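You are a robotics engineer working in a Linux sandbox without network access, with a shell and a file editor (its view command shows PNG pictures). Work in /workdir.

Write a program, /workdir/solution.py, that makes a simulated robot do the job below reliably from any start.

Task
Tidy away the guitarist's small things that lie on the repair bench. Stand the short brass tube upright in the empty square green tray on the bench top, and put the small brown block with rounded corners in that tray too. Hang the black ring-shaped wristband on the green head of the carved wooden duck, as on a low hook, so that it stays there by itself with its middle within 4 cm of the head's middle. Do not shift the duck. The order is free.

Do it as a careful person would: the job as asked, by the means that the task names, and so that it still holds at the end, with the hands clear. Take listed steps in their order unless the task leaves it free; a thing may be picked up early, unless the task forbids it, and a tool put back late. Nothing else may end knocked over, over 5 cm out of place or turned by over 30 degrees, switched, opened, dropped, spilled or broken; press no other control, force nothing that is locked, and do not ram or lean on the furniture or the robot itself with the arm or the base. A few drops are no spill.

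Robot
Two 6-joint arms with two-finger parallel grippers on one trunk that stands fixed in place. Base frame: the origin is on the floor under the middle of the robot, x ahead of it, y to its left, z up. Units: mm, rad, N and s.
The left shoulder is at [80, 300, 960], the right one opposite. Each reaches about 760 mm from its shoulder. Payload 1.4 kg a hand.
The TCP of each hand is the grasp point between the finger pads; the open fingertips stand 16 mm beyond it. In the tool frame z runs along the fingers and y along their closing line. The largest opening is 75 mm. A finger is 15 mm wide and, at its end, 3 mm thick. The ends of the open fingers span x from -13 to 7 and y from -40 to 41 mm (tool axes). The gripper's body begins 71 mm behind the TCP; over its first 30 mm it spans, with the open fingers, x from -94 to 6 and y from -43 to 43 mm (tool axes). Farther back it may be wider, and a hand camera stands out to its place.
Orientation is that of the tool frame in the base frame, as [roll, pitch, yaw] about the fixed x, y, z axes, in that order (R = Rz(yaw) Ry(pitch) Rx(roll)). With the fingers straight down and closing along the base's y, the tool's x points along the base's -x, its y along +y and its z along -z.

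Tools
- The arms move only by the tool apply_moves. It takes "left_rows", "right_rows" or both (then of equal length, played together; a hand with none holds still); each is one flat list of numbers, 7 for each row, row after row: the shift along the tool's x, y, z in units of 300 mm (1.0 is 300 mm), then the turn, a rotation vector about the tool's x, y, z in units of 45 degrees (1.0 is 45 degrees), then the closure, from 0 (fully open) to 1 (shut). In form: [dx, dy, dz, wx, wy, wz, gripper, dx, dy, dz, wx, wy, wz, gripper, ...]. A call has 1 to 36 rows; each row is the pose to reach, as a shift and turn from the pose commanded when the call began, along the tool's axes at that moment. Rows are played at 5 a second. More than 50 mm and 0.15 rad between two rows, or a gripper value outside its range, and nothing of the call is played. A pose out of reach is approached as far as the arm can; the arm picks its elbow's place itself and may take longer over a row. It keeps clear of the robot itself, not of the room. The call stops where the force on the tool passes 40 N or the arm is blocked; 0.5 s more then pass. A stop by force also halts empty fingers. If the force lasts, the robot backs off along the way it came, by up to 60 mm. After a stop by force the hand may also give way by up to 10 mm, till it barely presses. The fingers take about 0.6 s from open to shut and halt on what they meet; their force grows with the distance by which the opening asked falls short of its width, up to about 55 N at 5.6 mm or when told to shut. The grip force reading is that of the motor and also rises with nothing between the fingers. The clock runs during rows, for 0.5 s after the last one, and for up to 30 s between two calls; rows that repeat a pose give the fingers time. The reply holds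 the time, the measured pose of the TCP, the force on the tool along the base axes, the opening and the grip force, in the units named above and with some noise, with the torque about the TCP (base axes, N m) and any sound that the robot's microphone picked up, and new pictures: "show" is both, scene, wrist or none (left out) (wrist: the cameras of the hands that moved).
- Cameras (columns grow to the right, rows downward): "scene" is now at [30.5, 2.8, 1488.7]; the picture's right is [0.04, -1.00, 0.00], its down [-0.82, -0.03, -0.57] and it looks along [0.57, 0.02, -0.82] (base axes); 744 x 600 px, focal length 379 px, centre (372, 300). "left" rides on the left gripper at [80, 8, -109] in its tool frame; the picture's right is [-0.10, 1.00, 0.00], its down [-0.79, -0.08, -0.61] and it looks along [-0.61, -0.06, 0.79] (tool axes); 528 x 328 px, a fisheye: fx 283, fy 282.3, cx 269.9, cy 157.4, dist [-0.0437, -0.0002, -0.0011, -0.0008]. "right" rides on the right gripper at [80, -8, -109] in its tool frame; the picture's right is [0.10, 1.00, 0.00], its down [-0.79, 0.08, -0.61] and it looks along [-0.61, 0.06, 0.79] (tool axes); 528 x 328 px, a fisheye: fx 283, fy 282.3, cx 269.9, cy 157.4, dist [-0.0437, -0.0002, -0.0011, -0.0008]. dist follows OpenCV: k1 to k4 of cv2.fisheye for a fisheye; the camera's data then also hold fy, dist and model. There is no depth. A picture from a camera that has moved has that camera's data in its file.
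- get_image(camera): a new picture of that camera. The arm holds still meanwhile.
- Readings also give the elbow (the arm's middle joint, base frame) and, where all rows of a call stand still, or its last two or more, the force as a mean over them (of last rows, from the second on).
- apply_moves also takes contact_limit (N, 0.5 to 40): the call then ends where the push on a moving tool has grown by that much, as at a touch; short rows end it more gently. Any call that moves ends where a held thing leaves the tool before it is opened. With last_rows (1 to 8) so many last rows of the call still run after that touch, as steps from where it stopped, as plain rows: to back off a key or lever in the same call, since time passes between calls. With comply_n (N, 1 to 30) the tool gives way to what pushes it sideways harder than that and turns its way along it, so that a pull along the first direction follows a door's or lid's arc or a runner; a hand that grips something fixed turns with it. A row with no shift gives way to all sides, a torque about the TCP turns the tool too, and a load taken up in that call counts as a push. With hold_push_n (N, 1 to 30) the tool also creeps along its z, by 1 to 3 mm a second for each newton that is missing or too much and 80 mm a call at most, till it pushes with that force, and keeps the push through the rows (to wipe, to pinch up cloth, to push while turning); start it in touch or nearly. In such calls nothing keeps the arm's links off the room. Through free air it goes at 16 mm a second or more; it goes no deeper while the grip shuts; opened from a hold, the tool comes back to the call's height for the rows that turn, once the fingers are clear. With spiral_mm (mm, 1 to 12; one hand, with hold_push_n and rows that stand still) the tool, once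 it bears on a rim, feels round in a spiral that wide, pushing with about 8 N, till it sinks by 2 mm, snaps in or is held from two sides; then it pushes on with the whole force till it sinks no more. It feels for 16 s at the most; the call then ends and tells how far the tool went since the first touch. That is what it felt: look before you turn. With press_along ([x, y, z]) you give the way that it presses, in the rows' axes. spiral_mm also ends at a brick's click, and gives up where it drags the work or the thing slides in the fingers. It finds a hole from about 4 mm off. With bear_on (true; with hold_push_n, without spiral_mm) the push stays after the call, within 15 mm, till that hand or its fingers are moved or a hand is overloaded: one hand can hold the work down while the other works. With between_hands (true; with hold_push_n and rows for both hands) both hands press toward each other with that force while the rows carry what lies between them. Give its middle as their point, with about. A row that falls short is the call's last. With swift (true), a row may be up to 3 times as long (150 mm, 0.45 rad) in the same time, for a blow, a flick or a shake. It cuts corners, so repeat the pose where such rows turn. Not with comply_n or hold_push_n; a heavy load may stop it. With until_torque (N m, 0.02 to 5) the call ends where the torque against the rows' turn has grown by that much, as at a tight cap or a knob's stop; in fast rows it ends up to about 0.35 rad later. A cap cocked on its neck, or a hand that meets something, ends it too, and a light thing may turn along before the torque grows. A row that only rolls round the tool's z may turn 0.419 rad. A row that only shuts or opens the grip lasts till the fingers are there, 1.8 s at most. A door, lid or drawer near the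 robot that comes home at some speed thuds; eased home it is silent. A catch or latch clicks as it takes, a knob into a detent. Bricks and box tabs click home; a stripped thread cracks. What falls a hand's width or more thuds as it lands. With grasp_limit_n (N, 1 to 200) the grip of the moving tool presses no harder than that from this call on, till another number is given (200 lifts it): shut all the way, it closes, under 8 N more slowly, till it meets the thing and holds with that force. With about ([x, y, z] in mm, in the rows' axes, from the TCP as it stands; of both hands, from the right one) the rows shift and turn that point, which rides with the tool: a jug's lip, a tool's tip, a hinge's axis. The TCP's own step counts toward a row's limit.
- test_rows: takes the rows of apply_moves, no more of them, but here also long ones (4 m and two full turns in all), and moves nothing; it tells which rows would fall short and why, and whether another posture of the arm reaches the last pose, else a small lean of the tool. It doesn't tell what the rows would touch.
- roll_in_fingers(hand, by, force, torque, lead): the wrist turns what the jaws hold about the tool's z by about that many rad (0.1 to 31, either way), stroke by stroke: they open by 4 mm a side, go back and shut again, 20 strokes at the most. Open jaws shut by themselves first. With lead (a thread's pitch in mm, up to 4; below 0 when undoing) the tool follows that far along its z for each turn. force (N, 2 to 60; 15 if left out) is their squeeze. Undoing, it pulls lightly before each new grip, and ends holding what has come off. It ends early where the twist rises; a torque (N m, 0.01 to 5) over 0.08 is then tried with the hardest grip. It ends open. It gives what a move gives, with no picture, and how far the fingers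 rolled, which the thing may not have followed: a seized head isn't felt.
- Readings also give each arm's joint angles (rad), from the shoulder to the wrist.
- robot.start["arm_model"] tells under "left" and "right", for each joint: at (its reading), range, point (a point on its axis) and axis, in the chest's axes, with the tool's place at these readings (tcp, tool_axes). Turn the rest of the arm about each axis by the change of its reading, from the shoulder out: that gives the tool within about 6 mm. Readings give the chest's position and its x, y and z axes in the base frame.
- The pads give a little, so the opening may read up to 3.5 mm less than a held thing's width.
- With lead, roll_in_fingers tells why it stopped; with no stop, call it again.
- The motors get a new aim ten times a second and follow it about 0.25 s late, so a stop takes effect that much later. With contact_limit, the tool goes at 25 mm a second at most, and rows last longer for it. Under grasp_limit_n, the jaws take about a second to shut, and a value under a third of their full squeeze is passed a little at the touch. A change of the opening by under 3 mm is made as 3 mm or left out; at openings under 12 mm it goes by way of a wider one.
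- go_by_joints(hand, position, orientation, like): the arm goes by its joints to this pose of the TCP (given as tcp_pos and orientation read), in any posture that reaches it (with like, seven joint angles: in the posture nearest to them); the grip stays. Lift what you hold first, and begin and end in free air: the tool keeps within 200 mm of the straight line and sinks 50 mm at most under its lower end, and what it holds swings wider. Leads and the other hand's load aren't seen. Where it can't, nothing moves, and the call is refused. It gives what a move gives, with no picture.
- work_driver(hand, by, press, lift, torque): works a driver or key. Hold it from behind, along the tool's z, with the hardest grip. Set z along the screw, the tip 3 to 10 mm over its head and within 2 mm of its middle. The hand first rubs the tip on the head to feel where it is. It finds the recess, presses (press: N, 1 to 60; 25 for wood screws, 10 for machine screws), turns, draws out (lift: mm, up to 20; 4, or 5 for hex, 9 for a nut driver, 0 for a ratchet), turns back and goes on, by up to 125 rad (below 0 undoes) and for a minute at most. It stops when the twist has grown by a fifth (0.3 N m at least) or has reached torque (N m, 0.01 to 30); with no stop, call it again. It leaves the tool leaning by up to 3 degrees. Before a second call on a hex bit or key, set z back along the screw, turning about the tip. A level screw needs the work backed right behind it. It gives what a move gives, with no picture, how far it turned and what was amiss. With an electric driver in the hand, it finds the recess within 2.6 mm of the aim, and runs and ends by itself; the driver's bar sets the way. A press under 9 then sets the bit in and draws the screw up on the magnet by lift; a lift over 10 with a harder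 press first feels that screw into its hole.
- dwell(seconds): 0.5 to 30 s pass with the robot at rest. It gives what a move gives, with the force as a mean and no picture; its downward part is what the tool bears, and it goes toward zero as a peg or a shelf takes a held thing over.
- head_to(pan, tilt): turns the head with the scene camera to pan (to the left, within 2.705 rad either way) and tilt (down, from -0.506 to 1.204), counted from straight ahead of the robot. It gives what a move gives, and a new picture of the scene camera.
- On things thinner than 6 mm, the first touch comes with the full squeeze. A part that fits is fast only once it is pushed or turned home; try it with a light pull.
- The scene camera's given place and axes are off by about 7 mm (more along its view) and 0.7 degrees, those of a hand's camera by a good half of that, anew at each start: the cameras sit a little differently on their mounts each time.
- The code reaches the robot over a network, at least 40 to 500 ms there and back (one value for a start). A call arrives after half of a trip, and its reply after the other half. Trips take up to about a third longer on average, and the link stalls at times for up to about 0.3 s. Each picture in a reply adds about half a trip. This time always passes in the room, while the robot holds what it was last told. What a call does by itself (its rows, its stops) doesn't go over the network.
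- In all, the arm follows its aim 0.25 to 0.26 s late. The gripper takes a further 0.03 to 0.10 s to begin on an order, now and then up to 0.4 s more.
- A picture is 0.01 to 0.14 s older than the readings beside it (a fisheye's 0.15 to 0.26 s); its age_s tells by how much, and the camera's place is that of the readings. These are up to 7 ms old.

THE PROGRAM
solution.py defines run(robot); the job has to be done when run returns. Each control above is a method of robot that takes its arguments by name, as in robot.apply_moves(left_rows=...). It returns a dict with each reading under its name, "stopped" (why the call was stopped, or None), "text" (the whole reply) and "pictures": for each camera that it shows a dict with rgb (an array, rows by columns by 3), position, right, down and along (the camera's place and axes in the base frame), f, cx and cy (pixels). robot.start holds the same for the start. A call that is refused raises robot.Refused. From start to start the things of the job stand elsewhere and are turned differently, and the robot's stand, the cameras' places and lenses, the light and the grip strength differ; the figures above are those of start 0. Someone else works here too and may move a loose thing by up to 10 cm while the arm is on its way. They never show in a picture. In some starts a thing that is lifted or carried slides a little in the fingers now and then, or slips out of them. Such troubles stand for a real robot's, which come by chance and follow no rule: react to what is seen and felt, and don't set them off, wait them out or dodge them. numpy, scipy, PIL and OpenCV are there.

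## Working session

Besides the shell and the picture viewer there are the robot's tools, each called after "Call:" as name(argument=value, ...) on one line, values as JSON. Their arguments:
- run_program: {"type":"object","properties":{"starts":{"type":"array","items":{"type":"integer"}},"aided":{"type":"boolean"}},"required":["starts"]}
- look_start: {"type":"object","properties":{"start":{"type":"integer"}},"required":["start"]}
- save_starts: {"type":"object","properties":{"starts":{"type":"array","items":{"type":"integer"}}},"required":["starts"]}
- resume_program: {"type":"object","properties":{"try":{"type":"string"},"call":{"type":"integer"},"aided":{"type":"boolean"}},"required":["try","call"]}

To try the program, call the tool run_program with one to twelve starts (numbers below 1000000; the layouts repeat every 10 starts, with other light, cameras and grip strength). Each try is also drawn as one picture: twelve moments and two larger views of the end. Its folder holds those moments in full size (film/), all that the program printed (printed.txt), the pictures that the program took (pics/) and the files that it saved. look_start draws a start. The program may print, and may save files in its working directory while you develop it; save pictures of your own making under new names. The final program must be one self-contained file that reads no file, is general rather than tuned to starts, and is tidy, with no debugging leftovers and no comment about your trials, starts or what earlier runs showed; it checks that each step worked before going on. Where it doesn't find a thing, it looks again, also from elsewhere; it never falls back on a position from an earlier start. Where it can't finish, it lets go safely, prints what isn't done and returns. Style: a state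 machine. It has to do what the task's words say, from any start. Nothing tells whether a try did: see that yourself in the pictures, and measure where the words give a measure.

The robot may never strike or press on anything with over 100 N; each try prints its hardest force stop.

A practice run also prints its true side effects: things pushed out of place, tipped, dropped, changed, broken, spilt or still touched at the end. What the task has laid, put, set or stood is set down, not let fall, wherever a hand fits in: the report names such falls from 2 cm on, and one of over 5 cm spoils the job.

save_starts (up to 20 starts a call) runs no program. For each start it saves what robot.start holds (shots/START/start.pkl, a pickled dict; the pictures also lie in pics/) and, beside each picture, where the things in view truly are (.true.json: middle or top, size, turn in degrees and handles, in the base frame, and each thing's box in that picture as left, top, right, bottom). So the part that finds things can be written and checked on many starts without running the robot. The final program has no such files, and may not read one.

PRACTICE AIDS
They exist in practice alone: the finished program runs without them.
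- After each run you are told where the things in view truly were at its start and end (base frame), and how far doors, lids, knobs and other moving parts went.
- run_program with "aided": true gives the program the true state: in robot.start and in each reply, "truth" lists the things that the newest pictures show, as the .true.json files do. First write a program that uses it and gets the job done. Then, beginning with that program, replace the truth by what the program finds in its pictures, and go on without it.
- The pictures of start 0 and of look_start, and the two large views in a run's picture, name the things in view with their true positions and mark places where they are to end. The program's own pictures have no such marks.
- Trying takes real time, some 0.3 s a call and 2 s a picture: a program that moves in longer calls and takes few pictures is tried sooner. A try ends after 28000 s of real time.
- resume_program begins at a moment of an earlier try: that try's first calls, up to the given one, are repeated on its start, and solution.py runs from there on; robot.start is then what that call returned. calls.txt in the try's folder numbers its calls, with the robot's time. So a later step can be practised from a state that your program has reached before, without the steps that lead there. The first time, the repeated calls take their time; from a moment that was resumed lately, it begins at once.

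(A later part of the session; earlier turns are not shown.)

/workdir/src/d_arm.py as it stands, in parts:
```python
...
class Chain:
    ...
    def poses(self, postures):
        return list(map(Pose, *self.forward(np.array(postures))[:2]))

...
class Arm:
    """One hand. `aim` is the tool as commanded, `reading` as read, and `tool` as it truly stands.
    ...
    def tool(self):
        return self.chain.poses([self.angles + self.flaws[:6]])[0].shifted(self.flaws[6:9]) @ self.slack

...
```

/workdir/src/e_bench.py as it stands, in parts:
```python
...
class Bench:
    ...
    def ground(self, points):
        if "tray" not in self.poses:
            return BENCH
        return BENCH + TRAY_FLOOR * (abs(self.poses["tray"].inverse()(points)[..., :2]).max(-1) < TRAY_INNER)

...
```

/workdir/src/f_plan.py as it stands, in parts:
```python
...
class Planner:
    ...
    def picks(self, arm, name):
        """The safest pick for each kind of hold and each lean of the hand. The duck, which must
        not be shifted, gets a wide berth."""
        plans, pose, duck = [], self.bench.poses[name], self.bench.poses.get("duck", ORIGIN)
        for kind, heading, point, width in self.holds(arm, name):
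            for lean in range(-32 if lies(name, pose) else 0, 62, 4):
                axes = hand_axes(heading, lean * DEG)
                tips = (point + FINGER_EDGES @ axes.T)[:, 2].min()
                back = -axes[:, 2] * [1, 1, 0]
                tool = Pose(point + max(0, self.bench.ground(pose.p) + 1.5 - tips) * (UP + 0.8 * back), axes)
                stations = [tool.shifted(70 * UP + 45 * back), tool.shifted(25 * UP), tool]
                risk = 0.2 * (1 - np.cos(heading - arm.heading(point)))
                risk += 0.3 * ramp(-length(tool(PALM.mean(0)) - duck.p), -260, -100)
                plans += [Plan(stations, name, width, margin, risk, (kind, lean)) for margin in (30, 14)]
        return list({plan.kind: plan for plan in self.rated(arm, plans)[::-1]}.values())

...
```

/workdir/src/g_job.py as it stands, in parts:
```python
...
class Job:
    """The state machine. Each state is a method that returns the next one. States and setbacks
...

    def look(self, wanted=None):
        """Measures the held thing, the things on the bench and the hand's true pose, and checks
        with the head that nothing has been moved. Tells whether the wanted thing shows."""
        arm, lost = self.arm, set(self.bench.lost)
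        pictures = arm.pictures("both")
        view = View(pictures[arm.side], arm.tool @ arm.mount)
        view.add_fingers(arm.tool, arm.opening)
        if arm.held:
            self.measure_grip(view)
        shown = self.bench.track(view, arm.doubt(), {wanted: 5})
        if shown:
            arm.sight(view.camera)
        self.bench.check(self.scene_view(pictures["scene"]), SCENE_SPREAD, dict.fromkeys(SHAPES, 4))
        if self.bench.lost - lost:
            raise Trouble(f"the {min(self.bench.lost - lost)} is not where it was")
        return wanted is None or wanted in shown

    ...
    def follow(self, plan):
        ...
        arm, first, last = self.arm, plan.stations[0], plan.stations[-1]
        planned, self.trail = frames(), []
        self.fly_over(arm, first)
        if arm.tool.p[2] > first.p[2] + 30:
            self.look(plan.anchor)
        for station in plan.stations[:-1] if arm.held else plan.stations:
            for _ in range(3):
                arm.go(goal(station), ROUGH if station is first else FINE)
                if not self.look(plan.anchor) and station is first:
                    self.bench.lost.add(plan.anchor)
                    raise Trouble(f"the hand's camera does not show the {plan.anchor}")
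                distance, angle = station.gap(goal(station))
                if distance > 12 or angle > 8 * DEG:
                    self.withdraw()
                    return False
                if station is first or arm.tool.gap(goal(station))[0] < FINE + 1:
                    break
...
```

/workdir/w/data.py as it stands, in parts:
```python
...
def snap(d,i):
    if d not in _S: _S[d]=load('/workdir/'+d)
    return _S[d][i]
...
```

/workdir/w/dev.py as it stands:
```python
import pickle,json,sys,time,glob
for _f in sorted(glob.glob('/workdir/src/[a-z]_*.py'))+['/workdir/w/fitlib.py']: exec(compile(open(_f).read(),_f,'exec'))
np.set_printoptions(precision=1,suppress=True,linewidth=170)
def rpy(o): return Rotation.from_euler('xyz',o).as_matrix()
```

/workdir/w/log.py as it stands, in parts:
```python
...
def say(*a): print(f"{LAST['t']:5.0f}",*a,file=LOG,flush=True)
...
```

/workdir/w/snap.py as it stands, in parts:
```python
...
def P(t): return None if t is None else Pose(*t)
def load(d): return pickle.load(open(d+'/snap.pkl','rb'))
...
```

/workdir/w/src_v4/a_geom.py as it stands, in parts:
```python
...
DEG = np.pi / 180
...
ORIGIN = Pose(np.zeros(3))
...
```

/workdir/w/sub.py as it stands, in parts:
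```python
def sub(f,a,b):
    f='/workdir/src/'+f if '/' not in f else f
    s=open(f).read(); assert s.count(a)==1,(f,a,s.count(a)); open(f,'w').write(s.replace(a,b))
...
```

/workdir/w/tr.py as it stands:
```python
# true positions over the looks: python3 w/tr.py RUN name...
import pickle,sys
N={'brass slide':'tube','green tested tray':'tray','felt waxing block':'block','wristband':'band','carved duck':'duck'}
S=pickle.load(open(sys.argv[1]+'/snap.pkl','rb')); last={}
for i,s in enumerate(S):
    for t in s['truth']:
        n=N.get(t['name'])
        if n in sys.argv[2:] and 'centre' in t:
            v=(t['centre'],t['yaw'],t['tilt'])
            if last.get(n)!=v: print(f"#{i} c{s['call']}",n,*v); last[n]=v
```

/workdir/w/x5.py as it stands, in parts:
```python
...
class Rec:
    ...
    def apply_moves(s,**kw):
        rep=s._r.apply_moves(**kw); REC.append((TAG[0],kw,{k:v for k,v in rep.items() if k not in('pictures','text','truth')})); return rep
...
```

```bash
cd /workdir && python3 w/snap.py runs/020_start49 3 1.0 9 11 13 17 19 49 55 57 59; python3 w/tr.py runs/020_start49 tray block | head -30; sed -n '/^8[6-9] /,/^104 /p' runs/020_start49/moves.txt | cut -c1-170
```

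```text
#0 c5 block [458.0, -152.0, 865.0] 175.0 0
#0 c5 tray [620.0, -220.0, 875.0] 0.0 0
#4 c13 block [521.0, -92.0, 865.0] 178.0 0
#53 c86 block [518.0, -93.0, 892.0] 179.0 1
#55 c90 block [635.0, -220.0, 942.0] -173.0 0
#57 c94 block [637.0, -221.0, 895.0] -174.0 1
#59 c96 block [633.0, -221.0, 894.0] -174.0 1
#61 c104 block [638.0, -213.0, 869.0] -173.0 0
#61 c104 tray [622.0, -214.0, 875.0] 1.0 0
86 214 r 1 cmd [0. 0. 0.] at [524.2, -90.2, 899.6] F [1.2, 0.8, -1.7] w 34.5
87 217 r 5 cmd [-19.6  -7.3  77.8] at [522.0, -90.9, 983.8] F [4.0, 2.6, 0.5] w 34.5
88 220 r 9 cmd [ 129.4 -117.7  -39.3] at [641.8, -218.9, 962.0] F [-9.3, -1.1, -2.2] w 34.5
89 221 r 2 cmd [  0.1  -0.1 -12.6] at [641.9, -219.1, 948.6] F [-8.1, -0.8, -2.0] w 34.5
90 222 r 1 cmd [0. 0. 0.] at [641.9, -219.1, 948.6] F [-7.1, -0.7, -2.6] w 34.5
91 226 r 7 cmd [ -3.2   2.1 -54.5] at [641.1, -217.3, 897.6] F [0.1, -0.5, 1.5] w 34.5
92 227 r 2 cmd [ 3.  -2.9 18.9] at [639.3, -220.1, 897.5] F [-2.6, -0.6, -2.2] w 34.5
93 228 r 2 cmd [2.1 3.4 4.2] at [643.3, -217.5, 902.4] F [4.4, 1.2, -0.7] w 34.5
94 229 r 1 cmd [0. 0. 0.] at [643.3, -217.5, 902.5] F [4.4, -0.1, -1.6] w 34.5
95 231 r 2 cmd [-5.   1.7 -2.4] at [639.0, -216.8, 901.9] F [8.7, 0.6, 0.1] w 34.5
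96 233 r 1 cmd [0. 0. 0.] at [639.0, -216.7, 901.9] F [7.9, 0.3, 0.0] w 34.5
97 235 r 4 cmd [ -3.5   0.  -34.1] at [638.7, -216.3, 887.7] F [0.5, -0.1, 1.0] w 34.5
98 237 r 4 cmd [  0.5   2.  -13.9] at [640.1, -215.1, 875.9] F [-1.1, -1.7, 2.1] w 34.5
99 239 r 5 cmd [0. 0. 0.] at [644.2, -214.5, 875.3] F [3.7, -0.1, 2.2] w 54.5
100 240 r 3 cmd [ 0.8 -4.3 45.8] at [636.1, -217.8, 895.8] F [0.2, -0.3, -2.1] w 54.5
101 242 r 2 cmd [5.6 4.1 8.2] at [643.6, -214.4, 910.5] F [1.0, 0.1, -1.5] w 54.5
102 243 r 2 cmd [ -9.1  -6.4 -26.6] at [639.6, -217.4, 905.1] F [-2.6, 0.6, 1.3] w 54.5
103 245 r 4 cmd [ 4.3 -0.8 51. ] at [642.0, -218.0, 947.2] F [-8.0, -0.8, -2.2] w 54.5
104 246 r 1 cmd [0. 0. 0.] at [642.1, -218.1, 947.2] F [-8.3, -0.9, -2.5] w 54.5
```

View /workdir/w/sheet.png

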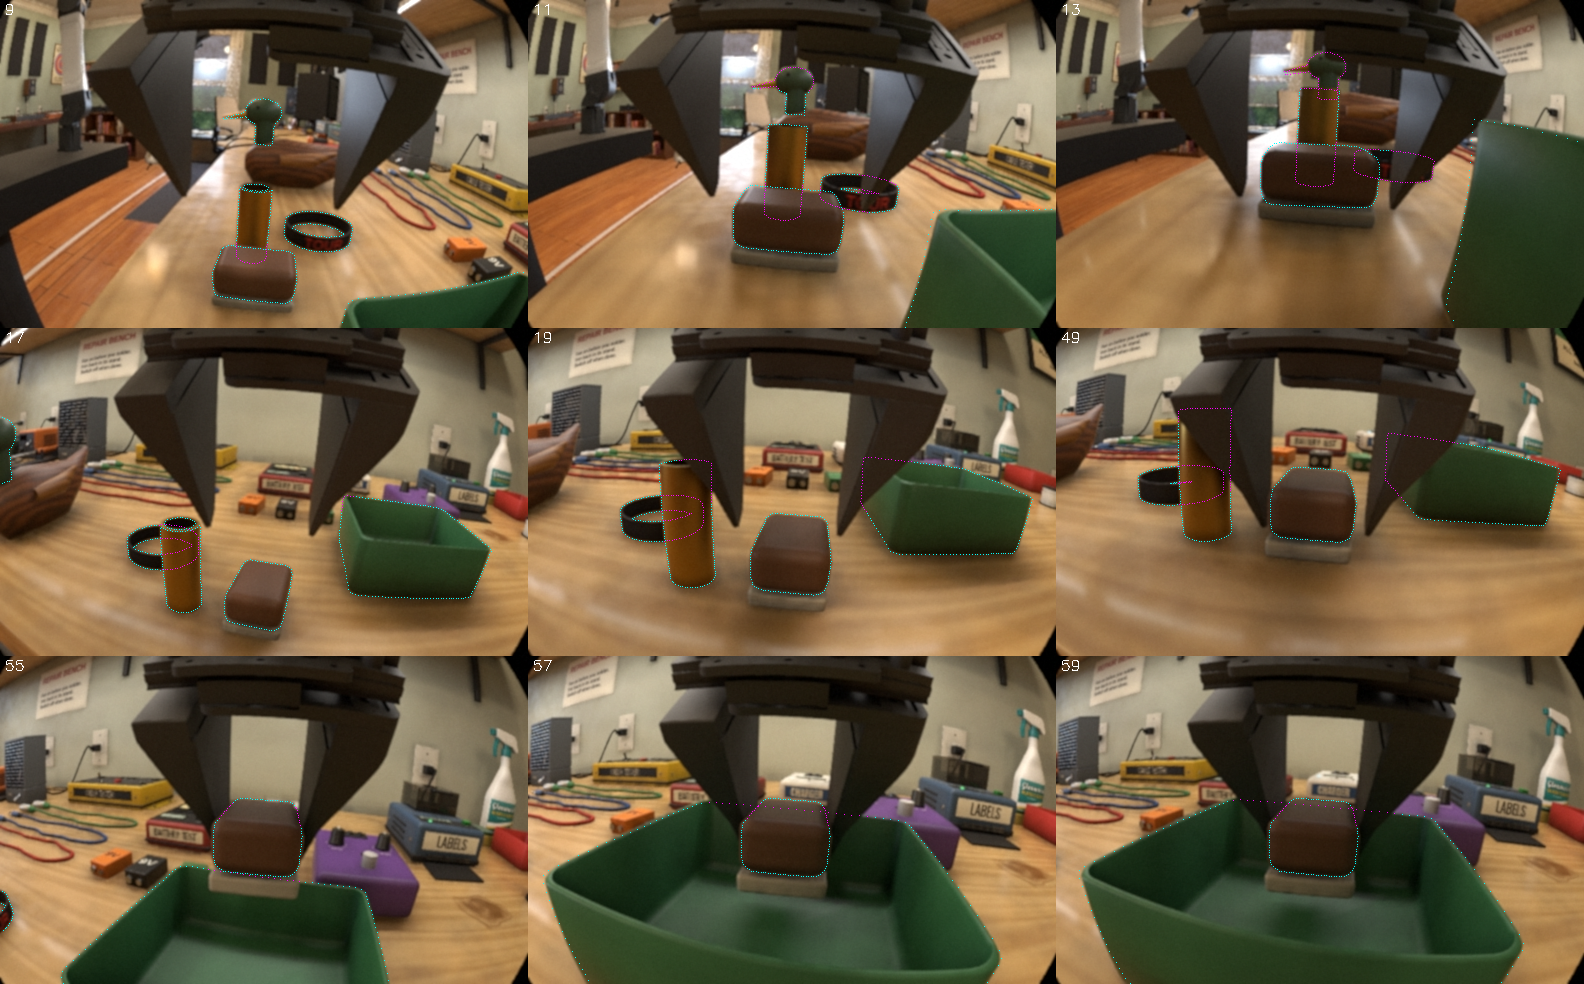

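```bash
cd /workdir && cat > /tmp/t.py <<'EOF'
exec(open('/workdir/w/snap.py').read().split("if __name__")[0])
S=load('runs/020_start49')
for i,s in enumerate(S[:53]):
    if s['kind']!='check' and 'block' in s['after']:
        p=P(s['after']['block']); print(i,f"{np.arctan2(p.R[1,0],p.R[0,0])/DEG%180:.0f}",end=' | ')
EOF
python3 /tmp/t.py; ls runs/020_start49 runs/020_start49/film; sed -n '95,106p' runs/020_start49/calls.txt | cut -c1-200;  python3 w/snap.py runs/020_start49 2 2.5 58:tray:- 60:tray:- 62:tray:- 61:tray:-
```

```text
0 176 | 1 175 | 2 175 | 4 175 | 6 178 | 7 178 | 9 179 | 11 0 | 13 7 | 15 7 | 17 180 | 19 179 | 21 179 | 23 180 | 25 4 | 27 8 | 29 8 | 31 179 | 33 179 | 35 180 | 37 1 | 39 7 | 41 7 | 43 180 | 45 180 | 47 180 | 49 1 | 51 0 | runs/020_start49:
calls.txt
film
film.png
log.txt
moves.txt
pics
printed.txt
snap.pkl
solution.py

runs/020_start49/film:
00_0s.png
01_50s.png
02_89s.png
03_114s.png
04_160s.png
05_202s.png
06_246s.png
07_278s.png
08_307s.png
09_336s.png
10_360s.png
11_383s.png
95 231.4 s apply_moves
96 232.6 s apply_moves
97 235.0 s apply_moves
98 236.8 s apply_moves
99 238.9 s apply_moves
100 240.4 s apply_moves
101 241.8 s apply_moves
102 243.1 s apply_moves
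103 244.9 s apply_moves
104 246.0 s apply_moves
105 251.8 s apply_moves
106 254.1 s apply_moves
```

View /workdir/w/sheet.png

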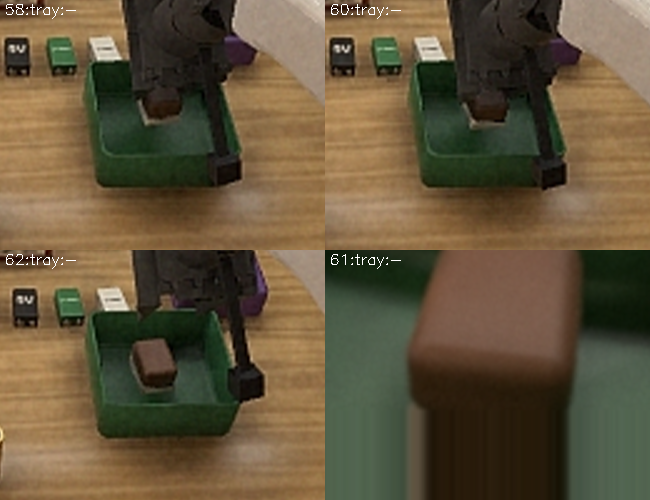

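```bash
cd /workdir && cat > solution.py <<'EOF'
def run(robot):
    r=robot.apply_moves(right_rows=[0,0,0,0,0,0,1],show="both")
    print([(t['name'],t.get('centre'),t.get('yaw')) for t in r['truth'] if 'tray' in t['name'] or 'block' in t['name']])
EOF
```

```text
(no output)
```

Call:
resume_program(try="020_start49", call=98, aided=true)

```text
start 49: the program ran to its end; ended at 238 s after 1 calls; force stops 0; side effects: wax pad is still touched; picture: runs/021_start49/film.png
truly, at the start (base frame, mm): brass slide middle [516.0, -40.0, 880.0], turned 178.0 degrees; green tested tray top [620.0, -220.0, 853.0], turned 0.0 degrees; felt waxing block middle [458.0, -152.0, 865.0], turned 175.0 degrees; wristband middle [580.0, 10.0, 857.0], turned 0.0 degrees; carved duck middle [563.0, 200.0, 918.0], turned 0.0 degrees; green tested tray middle [620.0, -220.0, 875.0], turned 0.0 degrees; red instrument lead plug middle [710.0, 348.0, 857.0], turned 0.0 degrees; fuzz pedal foot button middle [748.0, -300.0, 897.0], slid to -0.0 (shut 0.0, open 3.0); rechargeable battery middle [734.0, -186.0, 859.0], turned 99.0 degrees; red instrument lead far plug middle [750.0, 338.0, 857.0], turned 0.0 degrees; red instrument lead middle [730.0, 174.0, 854.0]; guitar lead far plug middle [555.0, 628.0, 857.0], turned -1.0 degrees; rechargeable battery middle [734.0, -138.0, 859.0], turned 94.0 degrees; blue instrument lead plug middle [785.0, 348.0, 857.0], turned 0.0 degrees; fuzz pedal middle [790.0, -300.0, 870.0], turned -90.0 degrees; nine volt battery middle [734.0, -90.0, 859.0], turned 89.0 degrees
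truly, at the end (base frame, mm): brass slide middle [516.0, -40.0, 880.0], turned 178.0 degrees; green tested tray top [620.0, -220.0, 853.0], turned 0.0 degrees; felt waxing block middle [634.0, -219.0, 869.0], turned -174.0 degrees; wristband middle [580.0, 10.0, 857.0], turned 0.0 degrees; carved duck middle [563.0, 200.0, 918.0], turned 0.0 degrees; green tested tray middle [620.0, -220.0, 875.0], turned 0.0 degrees; rechargeable battery middle [734.0, -186.0, 859.0], turned 99.0 degrees; rechargeable battery middle [734.0, -138.0, 859.0], turned 94.0 degrees; fuzz pedal foot button middle [748.0, -300.0, 897.0], slid to -0.0 (shut 0.0, open 3.0); nine volt battery middle [734.0, -90.0, 859.0], turned 89.0 degrees; fuzz pedal middle [790.0, -300.0, 870.0], turned -90.0 degrees; fuzz pedal fuzz knob middle [802.0, -274.0, 899.0], turned to 135.0 degrees (shut 0.0, open 270.0); fuzz pedal level knob middle [802.0, -326.0, 899.0], turned to 135.0 degrees (shut 0.0, open 270.0); nine volt battery middle [734.0, -43.0, 859.0], turned 84.0 degrees; battery tester test button middle [850.0, -105.0, 889.0], slid to -0.0 (shut 0.0, open 3.0); battery tester middle [890.0, -80.0, 867.0], turned -90.0 degrees
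truly, parts that move: fuzz pedal foot button slides from 0 (shut) to 3 (open) mm: -0 at the start, -0 to -0 on the way, -0 at the end; fuzz pedal fuzz knob turns from 0 (shut) to 270 (open) degrees: 135 at the start, 135 to 135 on the way, 135 at the end; fuzz pedal level knob turns from 0 (shut) to 270 (open) degrees: 135 at the start, 135 to 135 on the way, 135 at the end; battery tester test button slides from 0 (shut) to 3 (open) mm: -0 at the start, -0 to -0 on the way, -0 at the end
[('green tested tray', None, 0.0), ('felt waxing block', [634.0, -219.0, 869.0], -174.0), ('green tested tray', [620.0, -220.0, 875.0], 0.0)]
```

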